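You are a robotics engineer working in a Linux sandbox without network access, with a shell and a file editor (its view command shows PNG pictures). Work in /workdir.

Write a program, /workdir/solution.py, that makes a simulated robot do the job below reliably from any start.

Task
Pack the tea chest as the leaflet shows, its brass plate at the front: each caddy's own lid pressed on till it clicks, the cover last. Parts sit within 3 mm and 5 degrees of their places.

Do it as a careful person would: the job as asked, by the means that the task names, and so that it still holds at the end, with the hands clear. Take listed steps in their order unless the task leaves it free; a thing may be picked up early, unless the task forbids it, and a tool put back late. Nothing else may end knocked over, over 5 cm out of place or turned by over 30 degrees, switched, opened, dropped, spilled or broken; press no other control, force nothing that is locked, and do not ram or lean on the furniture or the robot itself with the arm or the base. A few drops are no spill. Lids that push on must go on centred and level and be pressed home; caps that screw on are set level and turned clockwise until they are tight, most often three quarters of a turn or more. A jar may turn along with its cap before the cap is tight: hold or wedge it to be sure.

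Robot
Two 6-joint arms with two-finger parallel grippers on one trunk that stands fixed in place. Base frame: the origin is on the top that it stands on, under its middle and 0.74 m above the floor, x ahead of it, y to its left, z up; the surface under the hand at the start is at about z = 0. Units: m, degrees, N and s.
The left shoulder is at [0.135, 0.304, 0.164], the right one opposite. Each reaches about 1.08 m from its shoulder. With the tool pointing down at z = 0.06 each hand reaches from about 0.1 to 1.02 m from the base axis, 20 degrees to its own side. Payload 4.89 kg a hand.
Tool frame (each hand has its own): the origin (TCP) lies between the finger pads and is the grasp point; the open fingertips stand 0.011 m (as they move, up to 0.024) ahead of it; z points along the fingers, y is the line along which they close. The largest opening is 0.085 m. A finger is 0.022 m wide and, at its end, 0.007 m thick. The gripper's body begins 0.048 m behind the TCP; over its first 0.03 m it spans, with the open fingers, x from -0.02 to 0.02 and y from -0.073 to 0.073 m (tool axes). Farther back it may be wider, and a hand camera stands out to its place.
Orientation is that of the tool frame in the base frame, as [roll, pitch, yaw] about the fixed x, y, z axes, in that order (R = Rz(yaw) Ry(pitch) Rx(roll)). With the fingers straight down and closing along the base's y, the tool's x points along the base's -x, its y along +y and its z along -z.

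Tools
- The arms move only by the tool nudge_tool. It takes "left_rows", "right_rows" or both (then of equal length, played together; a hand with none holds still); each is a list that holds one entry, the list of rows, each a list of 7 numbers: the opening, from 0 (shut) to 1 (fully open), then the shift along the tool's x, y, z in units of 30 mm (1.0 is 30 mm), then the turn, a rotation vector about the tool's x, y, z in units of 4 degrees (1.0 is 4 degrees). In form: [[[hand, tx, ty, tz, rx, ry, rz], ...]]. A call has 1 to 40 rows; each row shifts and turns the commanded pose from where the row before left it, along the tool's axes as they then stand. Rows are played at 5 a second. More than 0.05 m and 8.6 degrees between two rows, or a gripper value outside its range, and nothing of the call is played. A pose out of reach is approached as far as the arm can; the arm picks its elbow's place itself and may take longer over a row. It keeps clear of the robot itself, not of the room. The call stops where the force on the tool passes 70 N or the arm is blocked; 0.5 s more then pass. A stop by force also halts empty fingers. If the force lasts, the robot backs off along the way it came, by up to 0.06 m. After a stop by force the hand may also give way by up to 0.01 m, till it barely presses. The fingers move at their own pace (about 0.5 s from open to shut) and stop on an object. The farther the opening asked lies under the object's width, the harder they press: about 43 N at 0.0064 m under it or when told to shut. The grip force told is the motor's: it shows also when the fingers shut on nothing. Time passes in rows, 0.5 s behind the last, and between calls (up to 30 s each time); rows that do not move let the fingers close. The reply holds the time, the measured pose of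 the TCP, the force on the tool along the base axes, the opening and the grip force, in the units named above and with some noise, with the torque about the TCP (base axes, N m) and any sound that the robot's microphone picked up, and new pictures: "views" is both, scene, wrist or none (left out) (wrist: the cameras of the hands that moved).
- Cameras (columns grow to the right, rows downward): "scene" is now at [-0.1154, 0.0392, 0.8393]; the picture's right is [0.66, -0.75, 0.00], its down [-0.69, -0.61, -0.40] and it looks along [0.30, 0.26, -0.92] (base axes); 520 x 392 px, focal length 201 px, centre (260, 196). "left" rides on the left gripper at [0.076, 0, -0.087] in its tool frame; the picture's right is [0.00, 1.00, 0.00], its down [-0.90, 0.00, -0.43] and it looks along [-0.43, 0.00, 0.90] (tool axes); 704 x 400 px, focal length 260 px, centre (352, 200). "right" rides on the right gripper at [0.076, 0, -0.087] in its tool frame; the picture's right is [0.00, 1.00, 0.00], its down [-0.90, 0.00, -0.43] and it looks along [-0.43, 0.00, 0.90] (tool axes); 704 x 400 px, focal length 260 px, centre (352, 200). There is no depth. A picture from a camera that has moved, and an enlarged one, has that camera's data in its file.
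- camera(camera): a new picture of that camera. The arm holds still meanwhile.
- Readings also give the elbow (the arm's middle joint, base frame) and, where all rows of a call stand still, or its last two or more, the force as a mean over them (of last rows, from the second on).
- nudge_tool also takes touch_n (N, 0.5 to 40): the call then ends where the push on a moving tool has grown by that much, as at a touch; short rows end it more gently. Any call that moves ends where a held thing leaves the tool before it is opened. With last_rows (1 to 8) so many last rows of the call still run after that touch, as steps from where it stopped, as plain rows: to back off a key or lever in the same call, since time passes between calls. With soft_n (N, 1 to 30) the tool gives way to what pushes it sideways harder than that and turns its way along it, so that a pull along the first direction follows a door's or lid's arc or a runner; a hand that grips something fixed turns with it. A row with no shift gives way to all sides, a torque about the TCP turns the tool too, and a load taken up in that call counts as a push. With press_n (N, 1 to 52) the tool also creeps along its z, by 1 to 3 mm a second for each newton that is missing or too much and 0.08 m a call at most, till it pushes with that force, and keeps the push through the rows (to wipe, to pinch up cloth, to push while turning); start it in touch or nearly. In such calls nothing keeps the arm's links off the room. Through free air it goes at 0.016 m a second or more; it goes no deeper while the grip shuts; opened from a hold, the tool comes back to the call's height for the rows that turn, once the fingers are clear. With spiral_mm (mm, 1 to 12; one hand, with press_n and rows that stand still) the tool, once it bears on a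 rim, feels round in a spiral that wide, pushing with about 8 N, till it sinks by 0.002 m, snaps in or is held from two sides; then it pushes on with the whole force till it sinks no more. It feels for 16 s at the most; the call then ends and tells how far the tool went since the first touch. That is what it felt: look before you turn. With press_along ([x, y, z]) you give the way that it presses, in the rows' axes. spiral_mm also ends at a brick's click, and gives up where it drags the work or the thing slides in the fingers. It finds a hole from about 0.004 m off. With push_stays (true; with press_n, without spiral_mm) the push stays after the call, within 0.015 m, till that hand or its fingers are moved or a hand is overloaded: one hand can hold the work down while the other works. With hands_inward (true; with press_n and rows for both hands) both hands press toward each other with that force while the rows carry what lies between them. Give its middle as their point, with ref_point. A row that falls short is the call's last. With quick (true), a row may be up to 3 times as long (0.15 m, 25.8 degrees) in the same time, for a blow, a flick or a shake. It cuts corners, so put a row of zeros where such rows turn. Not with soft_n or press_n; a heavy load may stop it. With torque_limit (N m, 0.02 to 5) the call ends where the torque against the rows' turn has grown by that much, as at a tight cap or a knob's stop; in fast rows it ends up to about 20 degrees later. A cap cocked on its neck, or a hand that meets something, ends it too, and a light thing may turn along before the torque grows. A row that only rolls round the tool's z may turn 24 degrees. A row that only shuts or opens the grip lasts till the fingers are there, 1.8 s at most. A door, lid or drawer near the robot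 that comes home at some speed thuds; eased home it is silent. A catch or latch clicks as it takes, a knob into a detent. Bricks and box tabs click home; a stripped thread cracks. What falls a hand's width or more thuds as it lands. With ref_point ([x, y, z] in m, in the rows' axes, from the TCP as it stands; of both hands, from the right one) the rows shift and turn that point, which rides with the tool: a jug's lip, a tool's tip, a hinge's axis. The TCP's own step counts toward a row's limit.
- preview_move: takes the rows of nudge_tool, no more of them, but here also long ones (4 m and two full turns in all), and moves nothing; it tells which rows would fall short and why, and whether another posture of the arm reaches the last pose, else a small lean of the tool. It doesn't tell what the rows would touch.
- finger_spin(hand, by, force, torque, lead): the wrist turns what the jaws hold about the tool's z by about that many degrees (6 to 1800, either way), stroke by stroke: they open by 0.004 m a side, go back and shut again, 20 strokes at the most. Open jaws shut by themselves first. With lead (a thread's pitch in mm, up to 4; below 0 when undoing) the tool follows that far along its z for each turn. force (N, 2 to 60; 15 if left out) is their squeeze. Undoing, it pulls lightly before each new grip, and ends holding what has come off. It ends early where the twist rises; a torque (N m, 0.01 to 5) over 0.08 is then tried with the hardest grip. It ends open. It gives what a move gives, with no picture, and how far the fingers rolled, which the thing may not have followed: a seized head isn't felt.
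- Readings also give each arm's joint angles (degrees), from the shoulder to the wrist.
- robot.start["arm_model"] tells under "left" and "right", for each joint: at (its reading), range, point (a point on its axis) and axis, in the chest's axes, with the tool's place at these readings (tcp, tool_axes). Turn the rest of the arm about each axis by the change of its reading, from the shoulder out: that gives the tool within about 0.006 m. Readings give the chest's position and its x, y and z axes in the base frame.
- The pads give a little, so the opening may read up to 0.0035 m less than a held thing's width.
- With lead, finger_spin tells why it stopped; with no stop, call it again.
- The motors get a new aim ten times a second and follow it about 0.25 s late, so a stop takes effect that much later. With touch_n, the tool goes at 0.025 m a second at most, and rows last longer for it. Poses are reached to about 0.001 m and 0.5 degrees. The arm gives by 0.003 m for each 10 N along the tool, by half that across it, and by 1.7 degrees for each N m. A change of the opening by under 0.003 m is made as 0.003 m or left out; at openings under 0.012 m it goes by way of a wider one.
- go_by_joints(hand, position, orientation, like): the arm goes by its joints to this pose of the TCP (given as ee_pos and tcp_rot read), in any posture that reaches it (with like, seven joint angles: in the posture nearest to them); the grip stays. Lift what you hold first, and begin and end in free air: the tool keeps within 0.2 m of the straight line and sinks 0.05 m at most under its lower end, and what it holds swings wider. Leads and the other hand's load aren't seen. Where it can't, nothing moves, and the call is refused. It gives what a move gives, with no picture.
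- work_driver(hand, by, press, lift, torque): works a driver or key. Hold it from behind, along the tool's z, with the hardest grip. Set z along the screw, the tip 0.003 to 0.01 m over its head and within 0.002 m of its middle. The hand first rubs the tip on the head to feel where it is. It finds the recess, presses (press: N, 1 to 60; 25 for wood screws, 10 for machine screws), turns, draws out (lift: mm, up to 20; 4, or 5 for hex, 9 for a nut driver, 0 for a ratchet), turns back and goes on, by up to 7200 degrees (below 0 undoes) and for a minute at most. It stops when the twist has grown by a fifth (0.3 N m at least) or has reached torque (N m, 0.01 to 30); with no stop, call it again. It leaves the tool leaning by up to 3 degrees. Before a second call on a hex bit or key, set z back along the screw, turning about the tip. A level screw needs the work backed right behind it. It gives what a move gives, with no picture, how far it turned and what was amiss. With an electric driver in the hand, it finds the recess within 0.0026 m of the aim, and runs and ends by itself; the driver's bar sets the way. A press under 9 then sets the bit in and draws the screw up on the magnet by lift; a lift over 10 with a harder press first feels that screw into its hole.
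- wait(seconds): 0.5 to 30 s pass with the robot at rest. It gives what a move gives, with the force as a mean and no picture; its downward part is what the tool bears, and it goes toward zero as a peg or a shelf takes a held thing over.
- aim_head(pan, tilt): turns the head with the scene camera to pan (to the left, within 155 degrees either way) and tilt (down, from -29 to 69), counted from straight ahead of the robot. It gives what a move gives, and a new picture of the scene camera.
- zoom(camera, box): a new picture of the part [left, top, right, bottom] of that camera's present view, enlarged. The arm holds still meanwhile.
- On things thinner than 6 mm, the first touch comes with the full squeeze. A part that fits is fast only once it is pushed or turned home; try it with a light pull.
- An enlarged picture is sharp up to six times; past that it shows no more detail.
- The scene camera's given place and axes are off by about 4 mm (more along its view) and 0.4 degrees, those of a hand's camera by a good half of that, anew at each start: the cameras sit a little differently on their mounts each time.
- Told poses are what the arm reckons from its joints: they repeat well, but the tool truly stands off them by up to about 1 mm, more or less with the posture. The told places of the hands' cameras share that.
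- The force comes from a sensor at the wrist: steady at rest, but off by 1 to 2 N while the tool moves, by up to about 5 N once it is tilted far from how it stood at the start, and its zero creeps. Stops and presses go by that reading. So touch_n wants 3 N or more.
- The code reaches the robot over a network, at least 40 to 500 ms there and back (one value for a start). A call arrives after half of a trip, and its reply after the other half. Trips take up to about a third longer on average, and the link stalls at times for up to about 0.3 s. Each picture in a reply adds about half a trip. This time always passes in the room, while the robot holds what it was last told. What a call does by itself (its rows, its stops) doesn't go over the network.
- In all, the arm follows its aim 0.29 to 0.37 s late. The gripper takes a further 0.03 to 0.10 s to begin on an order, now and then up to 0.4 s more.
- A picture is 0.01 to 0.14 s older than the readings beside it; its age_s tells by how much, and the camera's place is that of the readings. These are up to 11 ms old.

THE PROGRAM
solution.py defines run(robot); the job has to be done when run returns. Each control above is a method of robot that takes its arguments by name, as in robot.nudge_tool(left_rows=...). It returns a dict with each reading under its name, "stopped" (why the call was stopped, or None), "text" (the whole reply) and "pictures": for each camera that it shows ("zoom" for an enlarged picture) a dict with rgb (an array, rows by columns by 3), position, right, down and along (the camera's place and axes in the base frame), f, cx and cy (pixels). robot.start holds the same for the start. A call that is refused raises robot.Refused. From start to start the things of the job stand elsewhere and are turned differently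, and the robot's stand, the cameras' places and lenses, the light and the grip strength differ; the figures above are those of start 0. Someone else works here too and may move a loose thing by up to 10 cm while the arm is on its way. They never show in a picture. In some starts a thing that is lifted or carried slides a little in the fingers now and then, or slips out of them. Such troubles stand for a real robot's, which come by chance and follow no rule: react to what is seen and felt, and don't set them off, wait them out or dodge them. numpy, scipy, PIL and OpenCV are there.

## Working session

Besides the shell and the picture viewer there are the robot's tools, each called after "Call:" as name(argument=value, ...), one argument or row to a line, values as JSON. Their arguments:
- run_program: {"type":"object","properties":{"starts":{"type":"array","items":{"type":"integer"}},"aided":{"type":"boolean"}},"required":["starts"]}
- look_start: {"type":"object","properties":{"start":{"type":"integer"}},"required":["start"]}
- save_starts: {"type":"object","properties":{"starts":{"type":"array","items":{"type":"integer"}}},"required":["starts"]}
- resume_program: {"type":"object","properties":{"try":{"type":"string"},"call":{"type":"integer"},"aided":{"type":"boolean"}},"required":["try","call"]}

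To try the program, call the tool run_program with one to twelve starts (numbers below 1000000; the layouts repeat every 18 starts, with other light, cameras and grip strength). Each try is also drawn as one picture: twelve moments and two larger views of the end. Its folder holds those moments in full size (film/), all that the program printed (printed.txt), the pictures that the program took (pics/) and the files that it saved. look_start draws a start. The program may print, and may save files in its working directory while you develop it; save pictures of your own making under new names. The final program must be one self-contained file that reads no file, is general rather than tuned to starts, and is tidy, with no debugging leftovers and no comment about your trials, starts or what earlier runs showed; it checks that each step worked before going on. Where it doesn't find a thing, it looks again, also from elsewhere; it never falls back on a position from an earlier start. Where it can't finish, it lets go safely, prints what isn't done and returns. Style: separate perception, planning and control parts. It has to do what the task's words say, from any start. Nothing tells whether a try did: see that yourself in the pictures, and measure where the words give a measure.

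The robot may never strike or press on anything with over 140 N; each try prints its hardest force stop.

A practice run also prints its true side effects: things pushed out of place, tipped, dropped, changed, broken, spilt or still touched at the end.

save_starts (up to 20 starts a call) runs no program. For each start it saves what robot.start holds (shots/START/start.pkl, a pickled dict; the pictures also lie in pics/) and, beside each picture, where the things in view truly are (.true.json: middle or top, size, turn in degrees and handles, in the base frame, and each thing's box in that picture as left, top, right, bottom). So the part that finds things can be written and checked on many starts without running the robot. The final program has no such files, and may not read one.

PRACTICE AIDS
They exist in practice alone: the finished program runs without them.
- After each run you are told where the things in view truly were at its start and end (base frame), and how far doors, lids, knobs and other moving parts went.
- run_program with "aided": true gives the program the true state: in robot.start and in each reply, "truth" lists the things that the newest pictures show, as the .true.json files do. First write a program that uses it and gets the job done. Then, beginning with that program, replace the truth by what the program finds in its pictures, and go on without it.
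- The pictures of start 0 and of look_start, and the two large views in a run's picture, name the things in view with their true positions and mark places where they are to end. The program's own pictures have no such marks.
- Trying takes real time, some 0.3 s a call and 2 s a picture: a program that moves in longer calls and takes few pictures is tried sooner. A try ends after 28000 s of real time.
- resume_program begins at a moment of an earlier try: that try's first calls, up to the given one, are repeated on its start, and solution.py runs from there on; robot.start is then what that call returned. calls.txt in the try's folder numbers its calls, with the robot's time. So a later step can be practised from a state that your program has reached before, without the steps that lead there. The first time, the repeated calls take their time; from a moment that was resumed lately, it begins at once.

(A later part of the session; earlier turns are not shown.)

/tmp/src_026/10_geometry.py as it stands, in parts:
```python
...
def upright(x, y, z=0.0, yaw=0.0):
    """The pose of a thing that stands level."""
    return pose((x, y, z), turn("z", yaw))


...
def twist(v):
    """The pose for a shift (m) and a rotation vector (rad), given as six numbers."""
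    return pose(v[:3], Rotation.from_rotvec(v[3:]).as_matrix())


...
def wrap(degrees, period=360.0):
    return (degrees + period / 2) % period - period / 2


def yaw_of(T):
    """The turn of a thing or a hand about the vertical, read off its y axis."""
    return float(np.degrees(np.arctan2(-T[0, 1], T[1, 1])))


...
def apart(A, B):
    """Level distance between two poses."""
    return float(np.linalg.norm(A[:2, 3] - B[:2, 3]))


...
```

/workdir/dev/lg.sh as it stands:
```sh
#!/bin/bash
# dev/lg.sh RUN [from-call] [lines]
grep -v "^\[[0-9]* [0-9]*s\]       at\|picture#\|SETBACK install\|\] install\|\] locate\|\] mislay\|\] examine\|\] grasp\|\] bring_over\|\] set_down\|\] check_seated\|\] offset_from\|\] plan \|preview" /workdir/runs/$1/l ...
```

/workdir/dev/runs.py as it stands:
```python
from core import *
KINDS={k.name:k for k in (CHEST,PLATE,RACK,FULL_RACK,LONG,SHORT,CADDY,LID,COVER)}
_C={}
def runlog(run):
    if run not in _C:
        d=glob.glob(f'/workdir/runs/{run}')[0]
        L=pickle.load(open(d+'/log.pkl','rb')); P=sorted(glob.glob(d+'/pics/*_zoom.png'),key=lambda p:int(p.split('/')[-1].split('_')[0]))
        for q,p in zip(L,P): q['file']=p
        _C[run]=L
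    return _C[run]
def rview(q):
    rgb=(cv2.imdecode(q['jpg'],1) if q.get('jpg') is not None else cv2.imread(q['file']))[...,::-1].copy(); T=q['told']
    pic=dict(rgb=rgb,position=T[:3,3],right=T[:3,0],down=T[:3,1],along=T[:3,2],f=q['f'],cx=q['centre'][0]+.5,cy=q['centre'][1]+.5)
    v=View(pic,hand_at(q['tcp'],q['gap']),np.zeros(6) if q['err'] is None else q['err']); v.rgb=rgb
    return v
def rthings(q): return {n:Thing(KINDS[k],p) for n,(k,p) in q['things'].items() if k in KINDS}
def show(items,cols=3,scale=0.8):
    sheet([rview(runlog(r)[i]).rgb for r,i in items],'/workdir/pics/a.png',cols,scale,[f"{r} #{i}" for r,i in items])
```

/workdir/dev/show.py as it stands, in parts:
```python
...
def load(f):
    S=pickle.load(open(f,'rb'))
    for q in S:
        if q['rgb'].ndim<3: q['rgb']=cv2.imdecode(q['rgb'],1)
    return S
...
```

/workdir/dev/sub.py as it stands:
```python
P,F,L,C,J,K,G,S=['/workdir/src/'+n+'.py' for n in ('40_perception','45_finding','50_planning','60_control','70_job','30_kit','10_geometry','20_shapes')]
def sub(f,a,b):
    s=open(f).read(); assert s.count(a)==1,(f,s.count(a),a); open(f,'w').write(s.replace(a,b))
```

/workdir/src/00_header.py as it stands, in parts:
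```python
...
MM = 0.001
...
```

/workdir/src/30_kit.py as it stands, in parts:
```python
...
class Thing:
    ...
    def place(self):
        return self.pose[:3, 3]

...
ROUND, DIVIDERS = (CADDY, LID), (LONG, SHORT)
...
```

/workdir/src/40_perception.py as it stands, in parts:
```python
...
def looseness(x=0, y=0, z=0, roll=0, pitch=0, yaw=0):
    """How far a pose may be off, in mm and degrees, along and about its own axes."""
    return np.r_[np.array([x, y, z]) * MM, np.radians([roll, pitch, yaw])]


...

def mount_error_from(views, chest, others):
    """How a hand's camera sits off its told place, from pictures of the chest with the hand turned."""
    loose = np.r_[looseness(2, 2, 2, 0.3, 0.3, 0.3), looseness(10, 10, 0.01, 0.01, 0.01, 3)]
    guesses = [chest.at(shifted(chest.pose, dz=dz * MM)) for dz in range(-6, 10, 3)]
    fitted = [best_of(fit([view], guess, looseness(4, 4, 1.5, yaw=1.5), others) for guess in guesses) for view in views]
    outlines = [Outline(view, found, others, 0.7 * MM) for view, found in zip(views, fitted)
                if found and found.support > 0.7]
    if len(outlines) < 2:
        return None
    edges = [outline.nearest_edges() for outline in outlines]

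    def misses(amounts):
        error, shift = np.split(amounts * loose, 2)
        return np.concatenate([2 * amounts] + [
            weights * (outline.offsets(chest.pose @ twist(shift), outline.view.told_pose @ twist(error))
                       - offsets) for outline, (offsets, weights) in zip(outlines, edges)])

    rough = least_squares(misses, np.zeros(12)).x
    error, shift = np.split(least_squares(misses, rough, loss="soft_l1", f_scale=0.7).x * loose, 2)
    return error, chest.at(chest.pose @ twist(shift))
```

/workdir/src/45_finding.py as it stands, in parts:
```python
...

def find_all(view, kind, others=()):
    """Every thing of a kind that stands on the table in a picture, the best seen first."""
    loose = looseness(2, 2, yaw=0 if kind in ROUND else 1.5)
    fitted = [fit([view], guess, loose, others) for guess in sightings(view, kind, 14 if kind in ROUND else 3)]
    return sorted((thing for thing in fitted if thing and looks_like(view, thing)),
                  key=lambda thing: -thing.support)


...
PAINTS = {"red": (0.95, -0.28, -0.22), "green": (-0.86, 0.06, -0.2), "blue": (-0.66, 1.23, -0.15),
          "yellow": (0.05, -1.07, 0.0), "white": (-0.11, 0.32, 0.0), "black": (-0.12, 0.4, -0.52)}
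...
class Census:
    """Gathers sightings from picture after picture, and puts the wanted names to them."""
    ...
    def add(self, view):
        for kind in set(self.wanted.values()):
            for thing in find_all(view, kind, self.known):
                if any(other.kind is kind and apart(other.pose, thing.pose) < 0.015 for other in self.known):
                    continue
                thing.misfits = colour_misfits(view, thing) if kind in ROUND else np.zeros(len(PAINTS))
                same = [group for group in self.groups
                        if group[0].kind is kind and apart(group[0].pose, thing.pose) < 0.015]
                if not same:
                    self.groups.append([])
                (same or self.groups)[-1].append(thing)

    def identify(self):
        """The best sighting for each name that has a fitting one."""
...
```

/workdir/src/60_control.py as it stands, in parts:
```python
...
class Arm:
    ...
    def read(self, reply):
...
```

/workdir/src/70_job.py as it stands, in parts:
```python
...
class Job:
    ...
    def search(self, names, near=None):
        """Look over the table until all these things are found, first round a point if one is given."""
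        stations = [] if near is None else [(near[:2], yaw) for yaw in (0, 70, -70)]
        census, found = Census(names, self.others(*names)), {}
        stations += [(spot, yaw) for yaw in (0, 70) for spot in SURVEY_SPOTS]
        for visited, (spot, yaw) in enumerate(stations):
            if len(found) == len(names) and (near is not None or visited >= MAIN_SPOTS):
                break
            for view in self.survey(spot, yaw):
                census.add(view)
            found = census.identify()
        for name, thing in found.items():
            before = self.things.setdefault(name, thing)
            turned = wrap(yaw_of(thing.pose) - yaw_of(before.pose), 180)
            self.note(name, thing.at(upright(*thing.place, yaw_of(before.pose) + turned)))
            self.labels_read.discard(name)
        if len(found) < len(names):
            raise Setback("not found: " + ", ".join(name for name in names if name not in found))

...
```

View /workdir/pics/a.png

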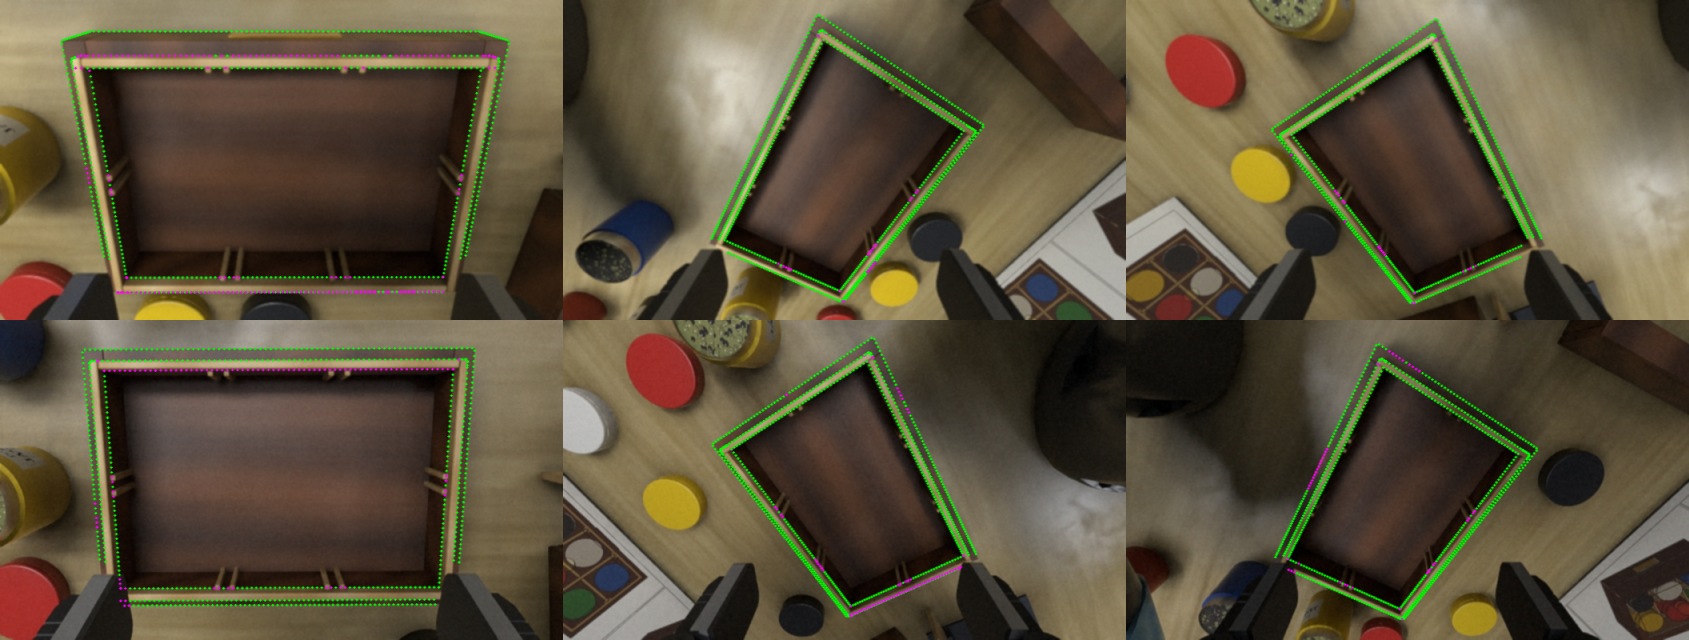

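```bash
cd /workdir/dev; cat sub.py; cat > t_cal3.py <<'E'
from runs import *
import runs,os,inspect
src=open('/workdir/src/40_perception.py').read(); src=src[src.index('def mount_error_from'):]
def variant(a,b):
    g=dict(globals()); assert a in src; exec(src.replace(a,b),g); return g['mount_error_from']
VAR={'now':mount_error_from,'.03':variant('0.3, 0.3, 0.3)','0.3, 0.3, 0.03)'),'.01':variant('0.3, 0.3, 0.3)','0.3, 0.3, 0.01)')}
R=[]
for d in sorted(glob.glob('/workdir/runs/04[07]_start*')):
    run=os.path.basename(d)
    if not os.path.exists(d+'/log.pkl'): continue
    runs._C.clear(); L=runlog(run)
    first=[i for i,q in enumerate(L) if q.get('err') is not None][:1]
    for i in first:
        side=L[i]['side']; idx=[k for k in range(i) if L[k]['side']==side][-3:]
        V=[rview(L[k]) for k in idx]; W=rthings(L[idx[0]]); others=[t for n,t in W.items() if n!='chest']
        out=[f(V,W['chest'],others) for f in VAR.values()]
        R.append([wrap(yaw_of(r[1].pose),180) for r in out]); print(run,side,np.round(R[-1],2),[np.round(r[0]*[1000,1000,1000,57.3,57.3,57.3],1) for r in out[::2]],flush=True)
print(np.mean(R,0),np.std(R,0))
E
python3 t_cal3.py | cut -c1-200
```

```text
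P,F,L,C,J,K,G,S=['/workdir/src/'+n+'.py' for n in ('40_perception','45_finding','50_planning','60_control','70_job','30_kit','10_geometry','20_shapes')]
def sub(f,a,b):
    s=open(f).read(); assert s.count(a)==1,(f,s.count(a),a); open(f,'w').write(s.replace(a,b))
040_start72 right [0.1  0.07 0.06] [array([-1.1, -0.6, -1.3, -0.1, -0. , -0. ]), array([-1. , -0.6, -1.3, -0.1, -0. , -0. ])]
040_start73 right [-0.07 -0.09 -0.09] [array([-0.5, -0.9, -0.8,  0.3,  0.3, -0. ]), array([-0.5, -0.9, -0.8,  0.3,  0.3, -0. ])]
040_start74 right [ 0.02 -0.07 -0.07] [array([ 1.5, -0.2, -1.7,  0.1, -0.2, -0.1]), array([ 1.7, -0.2, -1.7,  0.1, -0.2, -0. ])]
040_start75 right [-0.16 -0.21 -0.21] [array([ 0.3, -1.5, -0.9, -0. , -0.1, -0. ]), array([ 0.3, -1.5, -0.9, -0. , -0.1, -0. ])]
040_start76 right [ 0.39 -0.15 -0.15] [array([ 0.7, -0.5,  1.5, -0. , -0.1, -0.5]), array([ 1.6, -0.5,  1.5, -0. , -0.4, -0. ])]
040_start77 right [-0.08 -0.19 -0.19] [array([ 0.3,  3.1, -0.3,  0. , -0.2, -0.1]), array([ 0.5,  3.1, -0.3,  0. , -0.2, -0. ])]
040_start79 right [0.22 0.05 0.05] [array([-1.1, -0.3,  7.3, -0. , -0.2, -0.2]), array([-0.9, -0.3,  7.3, -0. , -0.2, -0. ])]
040_start81 left [-0.06 -0.04 -0.04] [array([ 1.3,  1.1,  3. ,  0.2, -0. ,  0. ]), array([ 1.3,  1.1,  3. ,  0.2, -0. ,  0. ])]
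040_start82 right [0.09 0.09 0.09] [array([-0.8,  0.5,  1.5,  0.2, -0.1, -0. ]), array([-0.8,  0.5,  1.5,  0.2, -0.1, -0. ])]
040_start83 left [-0.1  -0.12 -0.12] [array([-0.9, -0.4,  0.4,  0.2,  0. , -0. ]), array([-0.9, -0.4,  0.4,  0.2,  0. , -0. ])]
047_start102 left [0.05 0.01 0.  ] [array([ 1.6,  0. , -4.7,  0.2, -0.3, -0. ]), array([ 1.7,  0. , -4.7,  0.2, -0.3, -0. ])]
047_start103 right [-0.01 -0.03 -0.03] [array([-0.5, -0.4, -2.7,  0. , -0.1, -0. ]), array([-0.4, -0.4, -2.7,  0. , -0.1, -0. ])]
047_start104 left [0.07 0.05 0.05] [array([-0. ,  2.1,  1.2,  0.3, -0.1, -0. ]), array([ 0. ,  2.1,  1.2,  0.3, -0.2, -0. ])]
047_start105 left [0.01 0.05 0.05] [array([-0.9,  1. , -2.3,  0. , -0.3,  0. ]), array([-0.9,  1. , -2.3,  0. , -0.3,  0. ])]
047_start106 right [-0.42 -0.41 -0.41] [array([ 1.4, -1.7, -3.4,  0.1,  0. ,  0. ]), array([ 1.4, -1.7, -3.4,  0.1,  0.1,  0. ])]
047_start107 right [-0.09 -0.13 -0.13] [array([ 3.4, -1. , -0.9,  0.1, -0.5, -0. ]), array([ 3.4, -1. , -0.9,  0.1, -0.5, -0. ])]
047_start92 right [0.24 0.23 0.23] [array([ 2.2,  1.2,  0.1, -0.1, -0.1, -0. ]), array([ 2.2,  1.2,  0.1, -0.1, -0.1, -0. ])]
047_start96 right [-0.01 -0.05 -0.05] [array([ 0.1,  1.5, -4. , -0. , -0.3, -0. ]), array([ 0.1,  1.5, -4. , -0. , -0.3, -0. ])]
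047_start97 right [-0.48 -0.38 -0.38] [array([-0.8,  1.9,  1.7,  0.2, -0.2,  0.1]), array([-0.9,  1.9,  1.7,  0.2, -0.2,  0. ])]
047_start98 left [0.17 0.21 0.21] [array([ 0.1, -2.2, -0.5,  0.3,  0.3,  0. ]), array([ 0.1, -2.2, -0.5,  0.3,  0.3,  0. ])]
047_start99 left [-0.13 -0.14 -0.14] [array([-1.4, -0.2, -4.3,  0.4, -0.1, -0. ]), array([-1.4, -0.2, -4.3,  0.4, -0.1, -0. ])]
[-0.01 -0.06 -0.06] [0.19 0.16 0.16]
```

```bash
cd /workdir/dev; cat > e14.py <<'E'
from sub import *
sub(P,"looseness(2, 2, 2, 0.3, 0.3, 0.3)","looseness(2, 2, 3, 0.3, 0.3, 0.03)")
sub(P,"for dz in range(-6, 10, 3)]","for dz in range(-12, 13, 3)]")
sub(F,'''def find_all(view, kind, others=()):
    """Every thing of a kind that stands on the table in a picture, the best seen first."""
    loose = looseness(2, 2, yaw=0 if kind in ROUND else 1.5)
''','''def find_all(view, kind, others=(), rise=0.0):
    """Every thing of a kind that stands on the table in a picture, the best seen first.

    If the camera is not quite where it is thought to be, a large thing may seem to rise by some mm.
    """
    loose = looseness(2, 2) if kind in ROUND else looseness(2, 2, rise, yaw=1.5)
''')
sub(F,"for thing in find_all(view, kind, self.known):","for thing in find_all(view, kind, self.known, rise=4):")
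sub(J,"upright(*thing.place, yaw_of(before.pose) + turned)","upright(*thing.place[:2], 0, yaw_of(before.pose) + turned)")
E
python3 e14.py; cat > t_census.py <<'E'
from runs import *
import runs,os
names=["chest","rack","cover"]+[f"{c} {k}" for k in ("caddy","lid") for c in PAINTS]
for run in sys.argv[1:]:
    runs._C.clear(); L=runlog(run)
    n0=next((i for i,q in enumerate(L) if len(q['things'])>=15),12); n0=min(n0,12)
    err={s:next((q['err'] for q in L if q['side']==s and q.get('err') is not None),np.zeros(6)) for s in ('left','right')}
    ref=None; out=[]
    for dz in (0,-10,10):
        c=Census(names,[]); 
        for i in range(n0):
            q=dict(L[i]); q['err']=err[q['side']]+np.r_[0,0,dz*MM,0,0,0]; c.add(rview(q))
        f=c.identify(); ref=ref or f
        out.append(f"dz{dz}: miss{[n for n in names if n not in f]} far{[(n,round(apart(f[n].pose,ref[n].pose)*1000)) for n in f if n in ref and apart(f[n].pose,ref[n].pose)>.008]} "+' '.join(f"{n[:2]}{f[n].support:.2f}/{f[n].place[2]*1000:.0f}" for n in names[:3] if n in f))
    print(run,n0,' | '.join(out),flush=True)
E
(python3 t_census.py 047_start{90,92,96,97,98,99} 040_start{72,73,75,76} > keep/x1.txt 2>&1 & python3 t_census.py 047_start10{2,3,4,5,6,7} 040_start{77,79,81,82} > keep/x2.txt 2>&1; wait); cat keep/x1.txt keep/x2.txt | cut -c1-330
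```

```text
047_start90 12 dz0: miss[] far[] ch0.87/7 ra0.83/6 co0.88/7 | dz-10: miss['black caddy'] far[('yellow caddy', 13), ('white caddy', 100), ('black lid', 12)] ch0.61/-1 ra0.83/15 co0.87/16 | dz10: miss[] far[('blue caddy', 306)] ch0.87/-2 ra0.83/-3 co0.88/-2
047_start92 12 dz0: miss['red caddy'] far[] ch0.82/-0 ra0.75/-1 co0.90/-0 | dz-10: miss['rack', 'cover', 'red caddy', 'blue caddy', 'black caddy'] far[('white caddy', 9)] ch0.68/8 | dz10: miss[] far[] ch0.82/-9 ra0.76/-9 co0.90/-9
047_start96 6 dz0: miss[] far[] ch0.85/0 ra0.70/1 co0.85/0 | dz-10: miss['red caddy', 'green caddy', 'blue caddy', 'yellow caddy', 'white caddy', 'black caddy', 'green lid', 'blue lid'] far[] ch0.84/9 ra0.70/10 co0.86/8 | dz10: miss['black lid'] far[('chest', 9), ('yellow lid', 9)] ch0.75/-7 ra0.70/-8 co0.86/-9
047_start97 6 dz0: miss[] far[] ch0.83/1 ra0.68/-1 co0.89/-0 | dz-10: miss[] far[] ch0.82/10 ra0.68/8 co0.89/9 | dz10: miss['green lid', 'black lid'] far[] ch0.83/-8 ra0.69/-10 co0.89/-9
047_start98 6 dz0: miss[] far[] ch0.84/1 ra0.77/0 co0.94/-1 | dz-10: miss['red caddy'] far[('red lid', 9)] ch0.84/10 ra0.78/9 co0.94/8 | dz10: miss[] far[] ch0.83/-8 ra0.77/-9 co0.94/-10
047_start99 6 dz0: miss[] far[] ch0.78/0 ra0.71/0 co0.87/-1 | dz-10: miss['chest', 'rack', 'cover', 'red caddy', 'green caddy', 'blue caddy', 'yellow caddy', 'white caddy', 'black caddy', 'red lid', 'blue lid', 'yellow lid', 'white lid', 'black lid'] far[]  | dz10: miss['yellow caddy', 'yellow lid', 'black lid'] far[] ch0.72/1 r
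040_start72 6 dz0: miss[] far[] ch0.84/-1 ra0.76/-0 co0.91/-2 | dz-10: miss['chest', 'rack', 'cover', 'red caddy', 'green caddy', 'blue caddy', 'yellow caddy', 'white caddy', 'black caddy', 'red lid', 'yellow lid'] far[('white lid', 446), ('black lid', 639)]  | dz10: miss['black lid'] far[] ch0.84/-10 ra0.76/-9 co0.91/-11
040_start73 6 dz0: miss[] far[] ch0.84/0 ra0.67/0 co0.83/-0 | dz-10: miss[] far[] ch0.84/9 ra0.67/9 co0.83/9 | dz10: miss['black lid'] far[] ch0.84/-9 ra0.67/-9 co0.83/-9
040_start75 6 dz0: miss[] far[] ch0.86/1 ra0.72/-1 co0.92/-1 | dz-10: miss[] far[] ch0.86/10 ra0.72/8 co0.92/8 | dz10: miss['yellow lid'] far[] ch0.79/-10 ra0.72/-10 co0.92/-10
040_start76 6 dz0: miss[] far[] ch0.87/-1 ra0.72/-1 co0.92/-1 | dz-10: miss['rack', 'cover'] far[] ch0.87/8 | dz10: miss['black lid'] far[] ch0.82/-11 ra0.72/-10 co0.92/-10
047_start102 6 dz0: miss[] far[] ch0.80/0 ra0.73/0 co0.91/-3 | dz-10: miss['rack', 'cover', 'green lid', 'blue lid', 'yellow lid', 'white lid', 'black lid'] far[] ch0.64/8 | dz10: miss['black lid'] far[] ch0.79/-9 ra0.73/-9 co0.91/-11
047_start103 6 dz0: miss[] far[] ch0.81/-0 ra0.78/-1 co0.92/-0 | dz-10: miss['chest', 'rack', 'cover', 'red caddy', 'green caddy', 'blue caddy', 'yellow caddy', 'white caddy', 'black caddy', 'red lid', 'green lid', 'blue lid', 'yellow lid', 'white lid', 'black lid'] far[]  | dz10: miss[] far[] ch0.74/-7 ra0.78/-10 co0.92/-9
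047_start104 6 dz0: miss[] far[] ch0.79/-0 ra0.77/-0 co0.92/-1 | dz-10: miss[] far[] ch0.79/9 ra0.77/9 co0.92/8 | dz10: miss['yellow lid', 'black lid'] far[] ch0.78/-9 ra0.77/-9 co0.92/-10
047_start105 6 dz0: miss[] far[] ch0.87/1 ra0.73/0 co0.91/-1 | dz-10: miss['chest', 'rack', 'cover', 'red caddy', 'green caddy', 'blue caddy', 'yellow caddy', 'white caddy', 'black caddy', 'red lid', 'green lid', 'blue lid', 'yellow lid', 'white lid', 'black lid'] far[]  | dz10: miss['black lid'] far[] ch0.87/-8 ra0.73/-9 co0.91
047_start106 6 dz0: miss[] far[] ch0.86/1 ra0.72/1 co0.91/-0 | dz-10: miss['red caddy', 'green caddy', 'blue caddy', 'yellow caddy', 'white caddy', 'black caddy', 'green lid', 'blue lid'] far[] ch0.84/9 ra0.72/9 co0.91/9 | dz10: miss['yellow lid'] far[] ch0.86/-8 ra0.72/-8 co0.91/-9
047_start107 8 dz0: miss[] far[] ch0.88/1 ra0.81/-1 co0.86/-1 | dz-10: miss[] far[] ch0.89/10 ra0.81/8 co0.86/8 | dz10: miss['black lid'] far[] ch0.89/-8 ra0.81/-10 co0.86/-10
040_start77 6 dz0: miss[] far[] ch0.86/-0 ra0.73/-1 co0.88/-1 | dz-10: miss['red caddy', 'green caddy', 'blue caddy', 'yellow caddy', 'white caddy', 'black caddy', 'green lid', 'blue lid'] far[] ch0.82/9 ra0.73/8 co0.88/7 | dz10: miss['red caddy', 'black lid'] far[] ch0.76/-7 ra0.73/-10 co0.88/-10
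040_start79 6 dz0: miss[] far[] ch0.80/1 ra0.80/-0 co0.85/-1 | dz-10: miss[] far[] ch0.80/10 ra0.80/9 co0.85/8 | dz10: miss['red caddy', 'red lid', 'green lid', 'blue lid', 'black lid'] far[('chest', 8)] ch0.64/-7 ra0.80/-9 co0.84/-10
040_start81 6 dz0: miss[] far[] ch0.76/-1 ra0.80/0 co0.92/-0 | dz-10: miss[] far[('red lid', 8)] ch0.76/8 ra0.79/9 co0.92/9 | dz10: miss['yellow lid'] far[] ch0.58/-8 ra0.79/-9 co0.92/-9
040_start82 6 dz0: miss[] far[] ch0.84/1 ra0.77/-1 co0.93/-0 | dz-10: miss['rack', 'cover'] far[] ch0.84/10 | dz10: miss['blue lid', 'black lid'] far[] ch0.82/-10 ra0.77/-10 co0.93/-9
```

```bash
cd /workdir/dev; cat > t.py <<'E'
from runs import *
import runs,os
A=[];B=[]
for d in sorted(glob.glob('/workdir/runs/04[07]_start*')):
    if not os.path.exists(d+'/log.pkl'): continue
    runs._C.clear(); L=runlog(os.path.basename(d))
    for s in ('left','right'):
        q=[q for q in L if q['side']==s][-1]
        A.append((inv(q['tcp'])@q['told'])[:3,3]*1000); B.append((inv(q['tcp'])@q['told']@twist(q['err'] if q['err'] is not None else np.zeros(6)))[:3,3]*1000)
for X in (A,B): print(np.mean(X,0),np.std(X,0),np.min(X,0),np.max(X,0))
print(np.array(A)[:8])
E
python3 t.py; cat ../src/20_shapes.py | sed -n 1,105p
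```

```text
[ 75.81  -0.06 -87.54] [0.67 0.73 0.46] [ 74.38  -1.34 -88.31] [ 76.95   1.17 -86.9 ]
[ 75.5   -0.06 -87.71] [1.82 1.5  2.29] [ 71.61  -3.17 -93.22] [ 78.95   4.4  -80.48]
[[ 74.55  -0.27 -88.07]
 [ 75.12   0.03 -86.94]
 [ 76.05   1.15 -88.03]
 [ 76.23  -0.57 -86.93]
 [ 75.36  -1.21 -87.86]
 [ 75.38   0.32 -87.3 ]
 [ 74.38   0.45 -88.07]
 [ 75.01   1.1  -86.91]]


# ---------------------------------------------------------------- shapes

class Block:
    """A box in a thing's own axes, given in mm.

    shade tells whether it looks lighter (1) or darker (-1) than what lies behind it, 0 if that
    varies, and None if its outline is not to be looked for.
    """

    def __init__(self, x, y, z, shade=None):
        self.low, self.high = np.sort(np.array([x, y, z], float), axis=1).T * MM
        self.shade = shade

    def corners(self):
        return np.array(list(product(*zip(self.low, self.high))))

    def wireframe(self):
        """Points along the edges."""
        return np.vstack([np.linspace(a, b, 2 + int(norm(a - b) / (6 * MM)))
                          for a, b in combinations(self.corners(), 2) if np.count_nonzero(a - b) == 1])

    def distance(self, points):
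        beyond = np.maximum(self.low - points, points - self.high)
        return norm(np.maximum(beyond, 0), axis=-1) + np.minimum(beyond.max(axis=-1), 0)

    def hides(self, eye, points):
        rays = points - eye + 1e-12
        a, b = (self.low + SKIN - eye) / rays, (self.high - SKIN - eye) / rays
        enter, leave = np.minimum(a, b).max(axis=1), np.maximum(a, b).min(axis=1)
        return (enter < leave) & (enter < 1) & (leave > 0)

    def outline(self, eye):
        """Points on the silhouette, its direction there, and the direction toward the inside."""
        ends, faces = (self.low, self.high), (eye < self.low, eye > self.high)
        for along, i, j in product(range(3), (0, 1), (0, 1)):
            a, b = (along + 1) % 3, (along + 2) % 3
            if faces[i][a] == faces[j][b]:
                continue
            length = self.high[along] - self.low[along]
            count = max(2, round(length / EDGE_STEP))
            points, direction, inward = np.zeros((3, count, 3))
            points[:, along] = self.low[along] + length * (np.arange(count) + 0.5) / count
            points[:, a], points[:, b] = ends[i][a], ends[j][b]
            direction[:, along] = 1
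            inward[:, a], inward[:, b] = 1 - 2 * i, 1 - 2 * j
            yield points, direction, inward


class Drum:
    """A cylinder round a thing's own z axis, given in mm."""

    def __init__(self, radius, z, shade=None):
        self.radius, self.bottom, self.top = radius * MM, z[0] * MM, z[1] * MM
        self.shade = shade

    def corners(self):
        return np.vstack([ring(self.radius, z, 12) for z in (self.bottom, self.top)])

    def wireframe(self):
        return self.corners()

    def distance(self, points):
        beyond = np.stack([norm(points[..., :2], axis=-1) - self.radius,
                           np.maximum(self.bottom - points[..., 2], points[..., 2] - self.top)], -1)
        return norm(np.maximum(beyond, 0), axis=-1) + np.minimum(beyond.max(axis=-1), 0)

    def hides(self, eye, points):
        rays = points - eye + 1e-12
        a, b = [(z - eye[2]) / rays[:, 2] for z in (self.bottom + SKIN, self.top - SKIN)]
        enter, leave = np.maximum(np.minimum(a, b), 0), np.minimum(np.maximum(a, b), 1)
        nearest = np.clip(-(rays[:, :2] @ eye[:2]) / (rays[:, :2] ** 2).sum(axis=1), enter, leave)
        passing = norm(eye[:2] + nearest[:, None] * rays[:, :2], axis=1)
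        return (enter < leave) & (passing < self.radius - SKIN)

    def outline(self, eye):
        """Points on the rims and flanks in sight, their direction, and the way toward the inside."""
        outward = ring(1.0, 0.0, 2 * round(np.pi * self.radius / EDGE_STEP))
        near_side = outward @ eye > self.radius
        for z, open_to_eye in ((self.top, eye[2] > self.top), (self.bottom, eye[2] < self.bottom)):
            shown = outward[near_side | open_to_eye]
            yield shown * self.radius + (0, 0, z), np.cross((0, 0, 1), shown), -shown
        if norm(eye[:2]) > self.radius:
            heights = np.arange(self.bottom + EDGE_STEP / 2, self.top, EDGE_STEP)
            for side in (-1, 1):
                angle = np.arctan2(eye[1], eye[0]) + side * np.arccos(self.radius / norm(eye[:2]))
                flank = np.tile((np.cos(angle), np.sin(angle), 0), (len(heights), 1))
                up = np.tile((0.0, 0.0, 1.0), (len(heights), 1))
                yield flank * self.radius + up * heights[:, None], up, -flank


SKIN = 0.3 * MM         # a solid does not hide what lies this near its surface
EDGE_STEP = 2.5 * MM    # between the points of an outline


def ring(radius, z, count):
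    angles = np.arange(count) * 2 * np.pi / count
    return np.column_stack([radius * np.cos(angles), radius * np.sin(angles), np.full(count, z)])


def frame(inner, outer, z, shade=None):
    """The four bars of a rectangular frame, from its half sizes."""
    return ([Block((s * inner[0], s * outer[0]), (-outer[1], outer[1]), z, shade) for s in (-1, 1)]
            + [Block((-outer[0], outer[0]), (s * inner[1], s * outer[1]), z, shade) for s in (-1, 1)])
```

```bash
cd /workdir; ls runs/047_start98 | tr '\n' ' '; dev/lg.sh 047_start98 0 400 | grep -A14 "label" | grep -n "" | sed -n 60,90p; grep -n "black caddy" runs/047_start98/log.txt | head; 
```

```text
calls.txt film film.png log.pkl log.txt pics printed.txt solution.py 60:[332 473s] fit#46 refit caddy 0.95 (248.8,-237.9,0.0 y-0.0 t0.0)  
61:[332 473s] read_label black caddy
62:[332 473s] label True 
63:[333 473s] -> right pick (248.8,-237.9,73.8 y35.8 t0.0) drop (308.4,-22.3,81.1 y45.1 t0.0) w 0.043 open 0.059 R 0 chest
64:[335 478s] fit#47 refit caddy 0.92 (248.5,-237.4,0.0 y-9.2 t0.0)  
65:[339 485s] gap 0.0428
66:[343 489s] fit#48 fit_held caddy 0.83 (333.3,2.2,99.6 y0.1 t0.2)  
67:[343 489s] fit#48 refit chest 0.94 (337.2,35.7,-0.4 y0.0 t0.0)  
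68:[354 506s] => set_down 0.9
69:[357 508s] fit#49 refit chest 0.82 (337.4,35.8,-0.6 y0.1 t0.0)  
70:[357 508s] fit#49 refit caddy 0.83 (308.6,-22.1,7.4 y0.1 t0.0)  
71:[357 508s] => offset_from_seat 0.2
72:[360 511s] fit#50 refit lid 0.84 (488.8,-223.7,0.0 y-0.0 t0.0)  
73:[361 511s] -> right pick (488.8,-223.7,23.7 y-0.0 t0.0) drop (366.5,95.0,81.1 y-44.9 t0.0) w 0.048 open 0.064 R 0 green caddy
74:[363 514s] fit#51 refit lid 0.91 (488.7,-223.4,0.0 y-0.0 t0.0)  
75:[367 522s] gap 0.0481
76:[371 526s] fit#52 fit_held lid 0.85 (390.6,70.8,100.1 y-45.1 t0.1)  
346:[329 469s] install black caddy
347:[329 469s] examine black caddy
350:[332 473s] read_label  black caddy
352:[332 473s] plan black caddy chest  
354:[333 473s] grasp black caddy
376:[354 506s] check_seated black caddy
377:[354 506s] offset_from_seat black caddy
660:[603 856s] plan black lid black caddy  
661:[604 856s]   -> right pick (470.9,87.9,23.7 y45.0 t0.0) drop (308.9,-21.4,81.3 y-44.9 t0.0) w 0.048 open 0.064  righting 0 black caddy
777:[687 958s] END ['black caddy', 'black lid', 'blue caddy', 'blue lid', 'cover', 'first short divider', 'green caddy', 'green lid', 'long divider', 'red caddy', 'red lid', 'second short divider', 'white caddy', 'white lid', 'yellow caddy', 'yellow lid'] real 1016 cpu 49
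```

```bash
cd /workdir; sed -n '354,376p;660,700p' runs/047_start98/log.txt | cut -c1-150
```

```text
[333 473s] grasp black caddy
[335 478s]  picture#47 right (249.0,-238.1,118.9 y36.0 t0.1) f620
[335 478s]   fit#47 refit caddy 0.92 (248.5,-237.4,0.0 y-9.2 t0.0) moved[-0.3  0.5  0. ] 
[337 480s]       at (248.3,-237.0,119.2 y35.9 t0.1) aim [ 248.5 -237.4  118.8] F [-0.1 -0.8  0. ] M [13. -4.  2.] 6
[338 483s]       at (248.4,-237.3,73.9 y35.9 t0.1) aim [ 248.5 -237.4   73.8] F [-0.2 -0.7  0.5] M [11. -5.  3.] 6
[339 485s]   gap 0.0428
[339 485s] bring_over
[343 489s]  picture#48 right (333.7,2.5,173.7 y45.1 t0.2) f397
[343 489s]   fit#48 fit_held caddy 0.83 (333.3,2.2,99.6 y0.1 t0.2) moved[-0.1 -0.3 -0. ] 
[343 489s]   fit#48 fit_held caddy 0.85 (333.7,2.7,98.2 y0.1 t0.2) moved[ 0.3  0.1 -1.4] 
[343 489s]   fit#48 fit_held caddy 0.84 (333.6,2.6,98.2 y0.1 t0.3) moved[ 0.3  0.1 -1.4] 
[343 489s]   fit#48 fit_held caddy 0.85 (333.6,2.6,98.2 y0.1 t0.3) moved[ 0.3  0.1 -1.4] 
[343 489s]   fit#48 refit chest 0.94 (337.2,35.7,-0.4 y0.0 t0.0) moved[-0.1 -0.1  0.3] 
[343 489s] set_down  
[345 492s]       at (308.2,-22.0,133.7 y45.1 t0.1) aim [308.4 -21.9 133.7] F [-0.3  0.1 -0.8] M [  1. -11.   1.]
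[346 494s]       at (308.2,-21.9,125.9 y45.1 t0.1) aim [308.4 -21.9 125.7] F [-0.1 -0.8 -0.2] M [17. -4.  3.]
[347 495s]       at (308.4,-22.1,125.0 y45.1 t0.1) aim [308.4 -21.9 124.5] F [ 0.  -0.9 -0.4] M [14. -1.  2.]
[348 496s]       at (308.4,-21.9,123.8 y45.1 t0.1) aim [308.4 -21.9 123.3] F [-0.5 -0.8  0.1] M [10. -8.  3.]
[349 498s]       at (308.3,-21.8,122.4 y45.1 t0.1) aim [308.4 -21.9 122.1] F [-0.2 -0.6  0.2] M [ 9. -4.  3.]
[350 501s]       at (308.0,-21.9,82.8 y45.1 t0.1) aim [308.4 -21.9  82.7] F [-0.2 -0.7  0.2] M [12. -9.  3.] 5
[351 502s]       at (308.3,-21.8,82.6 y45.2 t0.0) aim [308.4 -21.9  80.8] F [ 0.1 -1.9  5. ] M [20.  6.  4.]
[354 506s]   => set_down 0.9
[354 506s] check_seated black caddy
[603 856s] plan black lid black caddy  
[604 856s]   -> right pick (470.9,87.9,23.7 y45.0 t0.0) drop (308.9,-21.4,81.3 y-44.9 t0.0) w 0.048 open 0.064  righting 0 black caddy
[604 856s] grasp black lid
[606 860s]  picture#83 right (471.6,87.5,105.5 y44.8 t0.2) f620
[606 860s]   fit#83 refit lid 0.94 (470.8,87.8,0.0 y-0.0 t0.0) moved[-0.1 -0.1  0. ] 
[608 863s]       at (471.5,87.1,68.7 y44.7 t0.2) aim [470.8  87.8  68.7] F [-0.2 -0.3  0.5] M [ 3. -4.  2.] 6
[609 866s]       at (470.7,87.4,23.8 y44.7 t0.2) aim [470.8  87.8  23.7] F [ 0.1 -0.6  0.6] M [9. 1. 2.] 6
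[610 868s]   gap 0.0475
[610 868s] bring_over
[614 873s]  picture#84 right (333.7,-46.0,124.2 y-45.1 t0.1) f454
[614 873s]   fit#84 fit_held lid 0.69 (334.5,-45.9,100.2 y-90.1 t0.1) moved[ 0.6  0.3 -0. ] 
[614 873s]   fit#84 fit_held lid 0.85 (335.3,-47.0,98.8 y-90.1 t0.1) moved[ 1.4 -0.7 -1.4] 
[614 873s]   fit#84 fit_held lid 0.87 (335.1,-46.7,99.3 y-90.1 t1.5) moved[ 1.3 -0.5 -0.9] 
[614 873s]   fit#84 fit_held lid 0.87 (335.1,-46.7,99.3 y-90.1 t1.5) moved[ 1.3 -0.5 -0.9] 
[614 873s]   fit#84 refit caddy 0.86 (309.6,-21.9,7.6 y0.1 t0.0) moved[ 0.7 -0.5  0. ] 
[614 873s] set_down  
[616 876s]       at (307.7,-21.5,102.1 y-45.0 t0.1) aim [307.9 -20.9 101. ] F [-0.6 -1.2  0.5] M [ 16. -13.   2.]
[617 878s]       at (307.8,-21.5,93.7 y-45.0 t0.1) aim [307.9 -20.9  93. ] F [-1.  -0.7  0.6] M [  8. -19.   2.]
[618 879s]       at (307.9,-21.6,91.8 y-45.0 t0.1) aim [307.9 -20.9  91.8] F [-0.7 -0.7  0.7] M [ 12. -15.   2.]
[619 880s]       at (308.0,-21.2,91.0 y-45.0 t0.1) aim [307.9 -20.9  90.6] F [-0.5 -0.4  0.5] M [10. -8.  2.]
[620 882s]       at (308.0,-21.4,89.5 y-45.0 t0.1) aim [307.9 -20.9  89.4] F [-0.3 -0.7  0.7] M [  8. -10.   2.]
[621 883s]       at (308.0,-21.4,84.6 y-45.0 t0.1) aim [307.9 -20.9  84. ] F [ 0.2 -0.3  0.1] M [2. 2. 3.] 5
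[622 885s]       at (308.2,-21.4,83.5 y-45.0 t0.1) aim [307.9 -20.9  82.6] F [-0.3 -0.4  0.7] M [  3. -16.   2.]
[623 886s]       at (308.4,-21.3,83.0 y-45.0 t0.0) aim [307.9 -20.9  80.6] F [-0.8 -1.2  4.8] M [ 5. -9.  1.]
[626 890s]   => set_down 0.0
[626 890s] press_home black lid
[630 895s]    stopped stopped in row 1 (right hand): the force on the tool changed by as much as was asked; the commanded pose now l heard None gap 0.
[630 895s]       at (310.2,-21.9,98.2 y-45.0 t0.1) aim [309.6 -21.9  93.8] F [-1.3 -0.8  1.2] M [ 12. -20.   2.] 4
[631 897s]       at (310.8,-21.5,97.6 y-45.0 t0.1) aim [310.2 -21.9  98.2] F [-2.2 -2.5 13.6] M [ 8. -8.  0.] 15 [-0.001745328365898309, 0.00174532570
[632 899s]       at (310.9,-21.2,97.4 y-45.0 t0.2) aim [310.8 -21.5  97.6] F [-2.1 -2.8 23.2] M [ 4. -4.  1.] 25 [-0.001745328365898309, 0.00174532570
[633 901s]    stopped None heard snap gap 0.0851 0.0
[633 901s]       at (311.2,-21.2,96.3 y-45.0 t0.3) aim [310.9 -21.2  97.4] F [-4.  -3.8 33.3] M [ 1. -2.  3.] 35 [-0.001745328365898309, 0.00174532570
[634 903s]       at (310.5,-22.0,136.0 y-45.0 t0.3) aim [311.2 -21.2 150. ] F [-0.5 -0.9 -0. ] M [ 9. -6. -1.]
[634 903s] check_seated black lid
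[634 903s] offset_from_seat black lid
[637 906s]  picture#85 right (321.9,28.2,154.7 y30.0 t0.4) f398
[637 906s]   fit#85 refit chest 0.83 (337.8,36.3,-0.4 y0.1 t0.0) moved[ 0.  -0.2  0. ] 
[637 906s]   fit#85 refit lid 0.77 (309.2,-20.4,57.6 y-89.9 t0.0) moved[-0.4  1.7 -0. ] 
[637 906s]   => offset_from_seat 1.4
[637 906s] install green lid
[637 906s] check_seated green lid
```

```bash
cd /workdir; a=$(grep -n "install red caddy" runs/047_start106/log.txt | head -1 | cut -d: -f1); sed -n "$a,+32p" runs/047_start106/log.txt | cut -c1-150;  a=$(grep -n "install red lid" runs/047_start106/log.txt | head -1 | cut -d: -f1); sed -n "$a,+36p" runs/047_start106/log.txt | cut -c1-150
```

```text
[213 346s] install red caddy
[213 346s] examine red caddy
[220 361s]  picture#30 left (78.5,-239.1,164.5 y-0.2 t0.3) f620
[220 361s]   fit#30 refit caddy 0.91 (94.5,-238.2,0.0 y-0.0 t0.0) moved[-3.1  1.2  0. ] 
[220 361s] read_label  red caddy
[220 361s]   label False 
[223 365s]  picture#31 left (88.5,-224.1,164.4 y-60.0 t0.1) f620
[223 365s]   fit#31 refit caddy 0.94 (94.4,-238.2,0.0 y-0.0 t0.0) moved[-0. -0.  0.] 
[223 365s] read_label  red caddy
[223 365s]   label False 
[226 371s]  picture#32 left (88.3,-254.5,164.6 y59.9 t0.1) f620
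[226 371s]   fit#32 refit caddy 0.90 (94.3,-238.0,0.0 y-0.0 t0.0) moved[-0.1  0.2  0. ] 
[226 371s] read_label  red caddy
[226 371s]   label False 
[229 378s]  picture#33 left (106.6,-223.8,164.4 y-119.9 t0.1) f620
[229 378s]   fit#33 refit caddy 0.88 (94.3,-238.2,0.0 y-0.0 t0.0) moved[-0.1 -0.1  0. ] 
[229 378s] read_label  red caddy
[229 378s]   label True 
[229 378s] plan red caddy chest  
[230 378s]   -> left pick (94.3,-238.2,73.8 y-67.7 t0.0) drop (314.0,-12.7,81.7 y74.4 t0.0) w 0.043 open 0.059  righting 0 chest
[230 378s] grasp red caddy
[232 383s]  picture#34 left (94.0,-237.9,118.5 y-67.9 t0.1) f620
[232 383s]   fit#34 refit caddy 0.97 (94.8,-238.0,0.0 y-142.7 t0.0) moved[0.6 0.1 0. ] 
[234 386s]       at (94.9,-238.1,118.5 y-67.9 t0.1) aim [  94.8 -238.   118.8] F [0.5 0.1 0.2] M [1. 5. 0.] 6
[235 389s]       at (95.2,-238.5,74.1 y-67.9 t0.1) aim [  94.8 -238.    73.8] F [0.4 0.5 0.2] M [-6.  5.  1.] 6
[236 391s]   gap 0.0423
[236 391s] bring_over
[240 397s]  picture#35 left (323.0,21.7,173.6 y74.6 t0.2) f324
[240 397s]   fit#35 fit_held caddy 0.72 (322.3,21.8,99.1 y-0.4 t0.2) moved[-0.7  0.2  0. ] 
[240 397s]   fit#35 fit_held caddy 0.85 (322.9,23.9,94.0 y-0.4 t0.2) moved[-0.1  2.3 -5.1] 
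[240 397s]   fit#35 fit_held caddy 0.86 (322.9,23.8,93.9 y-0.4 t0.1) moved[-0.   2.3 -5.2] 
[240 397s]   fit#35 fit_held caddy 0.86 (322.9,23.9,93.9 y-0.4 t0.1) moved[-0.1  2.3 -5.2] 
[240 397s]   fit#35 refit chest 0.82 (284.8,-12.2,0.1 y-0.3 t0.0) moved[-0.2  0.1  0.1] 
[405 649s] install red lid
[405 649s] examine red lid
[408 652s]  picture#57 left (366.0,-171.9,140.9 y-0.2 t0.2) f620
[408 652s]   fit#57 refit lid 0.96 (380.7,-168.7,0.0 y-0.0 t0.0) moved[-2.5  3.6  0. ] 
[408 652s] plan red lid red caddy  
[409 652s]   -> left pick (380.7,-168.7,23.7 y-0.0 t0.0) drop (314.5,-12.5,81.7 y44.6 t0.0) w 0.048 open 0.064  righting 0 red caddy
[409 652s] grasp red lid
[411 656s]  picture#58 left (380.6,-168.4,104.6 y-0.2 t0.2) f620
[411 656s]   fit#58 refit lid 0.93 (380.7,-168.8,0.0 y-0.0 t0.0) moved[-0. -0.  0.] 
[413 660s]       at (380.6,-168.3,68.7 y-0.2 t0.3) aim [ 380.7 -168.8   68.7] F [ 0.2 -0.2  0.5] M [ 3.  1. -1.] 6
[414 663s]       at (380.7,-168.4,23.3 y-0.2 t0.3) aim [ 380.7 -168.8   23.7] F [ 0.4 -0.2  1.4] M [5. 3. 0.] 6
[415 665s]   gap 0.0476
[415 665s] bring_over
[419 669s]  picture#59 left (338.9,12.0,124.3 y44.7 t0.2) f450
[419 669s]   fit#59 fit_held lid 0.92 (338.6,13.1,100.8 y44.7 t0.2) moved[-0.4  1.   0. ] 
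[419 669s]   fit#59 fit_held lid 0.90 (338.9,13.5,99.9 y44.7 t0.2) moved[-0.1  1.4 -0.9] 
[419 669s]   fit#59 fit_held lid 0.90 (338.7,13.2,100.3 y44.7 t1.0) moved[-0.2  1.1 -0.5] 
[419 669s]   fit#59 fit_held lid 0.89 (338.7,13.2,100.3 y44.7 t1.0) moved[-0.2  1.2 -0.5] 
[419 669s]   fit#59 refit caddy 0.89 (314.1,-12.8,8.0 y-0.4 t0.0) moved[-0.4 -0.3 -0. ] 
[419 669s] set_down  
[421 673s]       at (314.3,-13.9,99.8 y44.7 t0.2) aim [314.4 -13.8  99.5] F [ 1.1 -0.2  0.5] M [ 0. 15.  2.]
[422 675s]       at (314.5,-13.9,91.6 y44.7 t0.2) aim [314.4 -13.8  91.5] F [ 0.4 -0.3  0.6] M [3. 1. 0.]
[423 676s]       at (314.4,-13.9,90.7 y44.7 t0.2) aim [314.4 -13.8  90.3] F [-0.2  0.2  1.1] M [-1. -5.  0.]
[424 678s]       at (314.4,-13.7,89.7 y44.7 t0.2) aim [314.4 -13.8  89.1] F [-0.4  0.6  1.2] M [-8. -8. -1.]
[425 680s]       at (314.3,-13.6,87.6 y44.7 t0.2) aim [314.1 -13.4  87.9] F [0.2 0.3 1. ] M [-4.  4.  2.]
[426 681s]       at (313.7,-13.7,82.8 y44.7 t0.2) aim [314.1 -13.4  82.5] F [0.6 0.  0.7] M [1. 0. 1.] 5
[427 683s]       at (314.0,-13.9,82.5 y44.7 t0.2) aim [314.1 -13.4  80.8] F [0.  0.9 4.6] M [0. 4. 1.]
[430 687s]   => set_down 1.0
[430 687s] press_home red lid
[434 693s]    stopped stopped in row 1 (left hand): the force on the tool changed by as much as was asked; the commanded pose now li heard None gap 0.
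[434 693s]       at (314.1,-13.2,98.1 y44.7 t0.1) aim [314.1 -12.8  94.3] F [0.4 0.4 2.9] M [-4.  5.  0.] 4
[435 695s]       at (314.4,-13.5,97.8 y44.7 t0.2) aim [314.1 -13.2  98.1] F [-0.1  0.8 12.6] M [-5. 11.  0.] 15 [0.001745328365898309, -0.001745325707
[436 697s]    stopped None heard snap gap 0.0 0.0851
[436 697s]       at (314.6,-13.6,96.6 y44.7 t0.3) aim [314.4 -13.5  97.8] F [-1.7  1.2 22.7] M [ 8. 18.  0.] 25 [0.001745328365898309, -0.001745325707
[437 700s]       at (314.2,-12.9,140.2 y44.7 t0.1) aim [314.6 -13.6 150. ] F [0.7 0.5 0.4] M [-6. 10.  0.]
[437 700s] check_seated red lid
[437 700s] offset_from_seat red lid
```

```bash
cd /workdir/dev; cat > t_yaw.py <<'E'
from runs import *
import runs,os
for d in sorted(glob.glob('/workdir/runs/'+sys.argv[1])):
    if not os.path.exists(d+'/log.pkl'): continue
    runs._C.clear()
    try: L=pickle.load(open(d+'/log.pkl','rb'))
    except Exception: continue
    if not L or not isinstance(L[0],dict) or not any(q.get('truth') for q in L) or 'packed' not in L[-1] or len(L[-1]['packed'])<10: continue
    out=[]
    for c in PAINTS:
        seq=[]
        for q in L:
            t=next((t for t in q['truth'] or [] if t['name']==f'{c} tea caddy'),None)
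            if not t or f'{c} caddy' not in q['things']: continue
            st='L' if f'{c} lid' in q['packed'] else 'P' if f'{c} caddy' in q['packed'] else 'H' if t['centre'][2]>.06 else 'T'
            e=round(wrap(t['yaw']+90-yaw_of(q['things'][f'{c} caddy'][1]))) if st in 'TH' else round(wrap(t['yaw']+90-yaw_of(q['things']['chest'][1])))
            if st=='T': seq=[(st,e)]
            elif not seq or seq[-1]!=(st,e): seq.append((st,e))
        out.append(''.join(f'{a}{b}' for a,b in seq))
    print(os.path.basename(d),' | '.join(out))
E
python3 t_yaw.py '0[23]*' | cut -c1-200
```

```text
(no output)
```

```bash
cd /workdir/dev; cat > t.py <<'E'
from runs import *
import os
for d in sorted(glob.glob('/workdir/runs/*')):
    if not os.path.exists(d+'/log.pkl'): continue
    try: L=pickle.load(open(d+'/log.pkl','rb'))
    except Exception: continue
    if not L or not isinstance(L[0],dict): continue
    if any(q.get('truth') for q in L) and len(L)>70: print(os.path.basename(d),len(L),'packed' in L[-1] and len(L[-1]['packed']),end='; ')
E
python3 t.py | cut -c1-1500
```

```text
020_start4 79 False; 021_start0 108 False; 021_start1 88 False; 021_start11 88 False; 021_start12 208 False; 021_start2 108 False; 021_start3 131 False; 021_start5 87 False; 021_start6 89 False; 021_start7 89 False; 021_start8 85 False; 021_start9 98 False; 026_start18 164 False; 026_start30 104 False; 026_start31 277 False; 026_start32 93 False; 026_start34 120 False; 030_start19 97 6; 030_start20 85 4; 030_start28 101 5; 032_start24 148 0; 033_start21 71 3; 033_start24 174 0; 034_start24 157 2; 034_start36 208 0; 034_start41 75 1; 034_start43 141 2; 034_start44 73 2; 034_start46 192 2; 034_start48 129 2; 034_start49 97 2; 036_start24 418 0; 038_start36 95 0; 038_start38 94 2; 038_start45 97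 2; 039_start38 86 2; 039_start54 71 2; 039_start55 73 3; 
```

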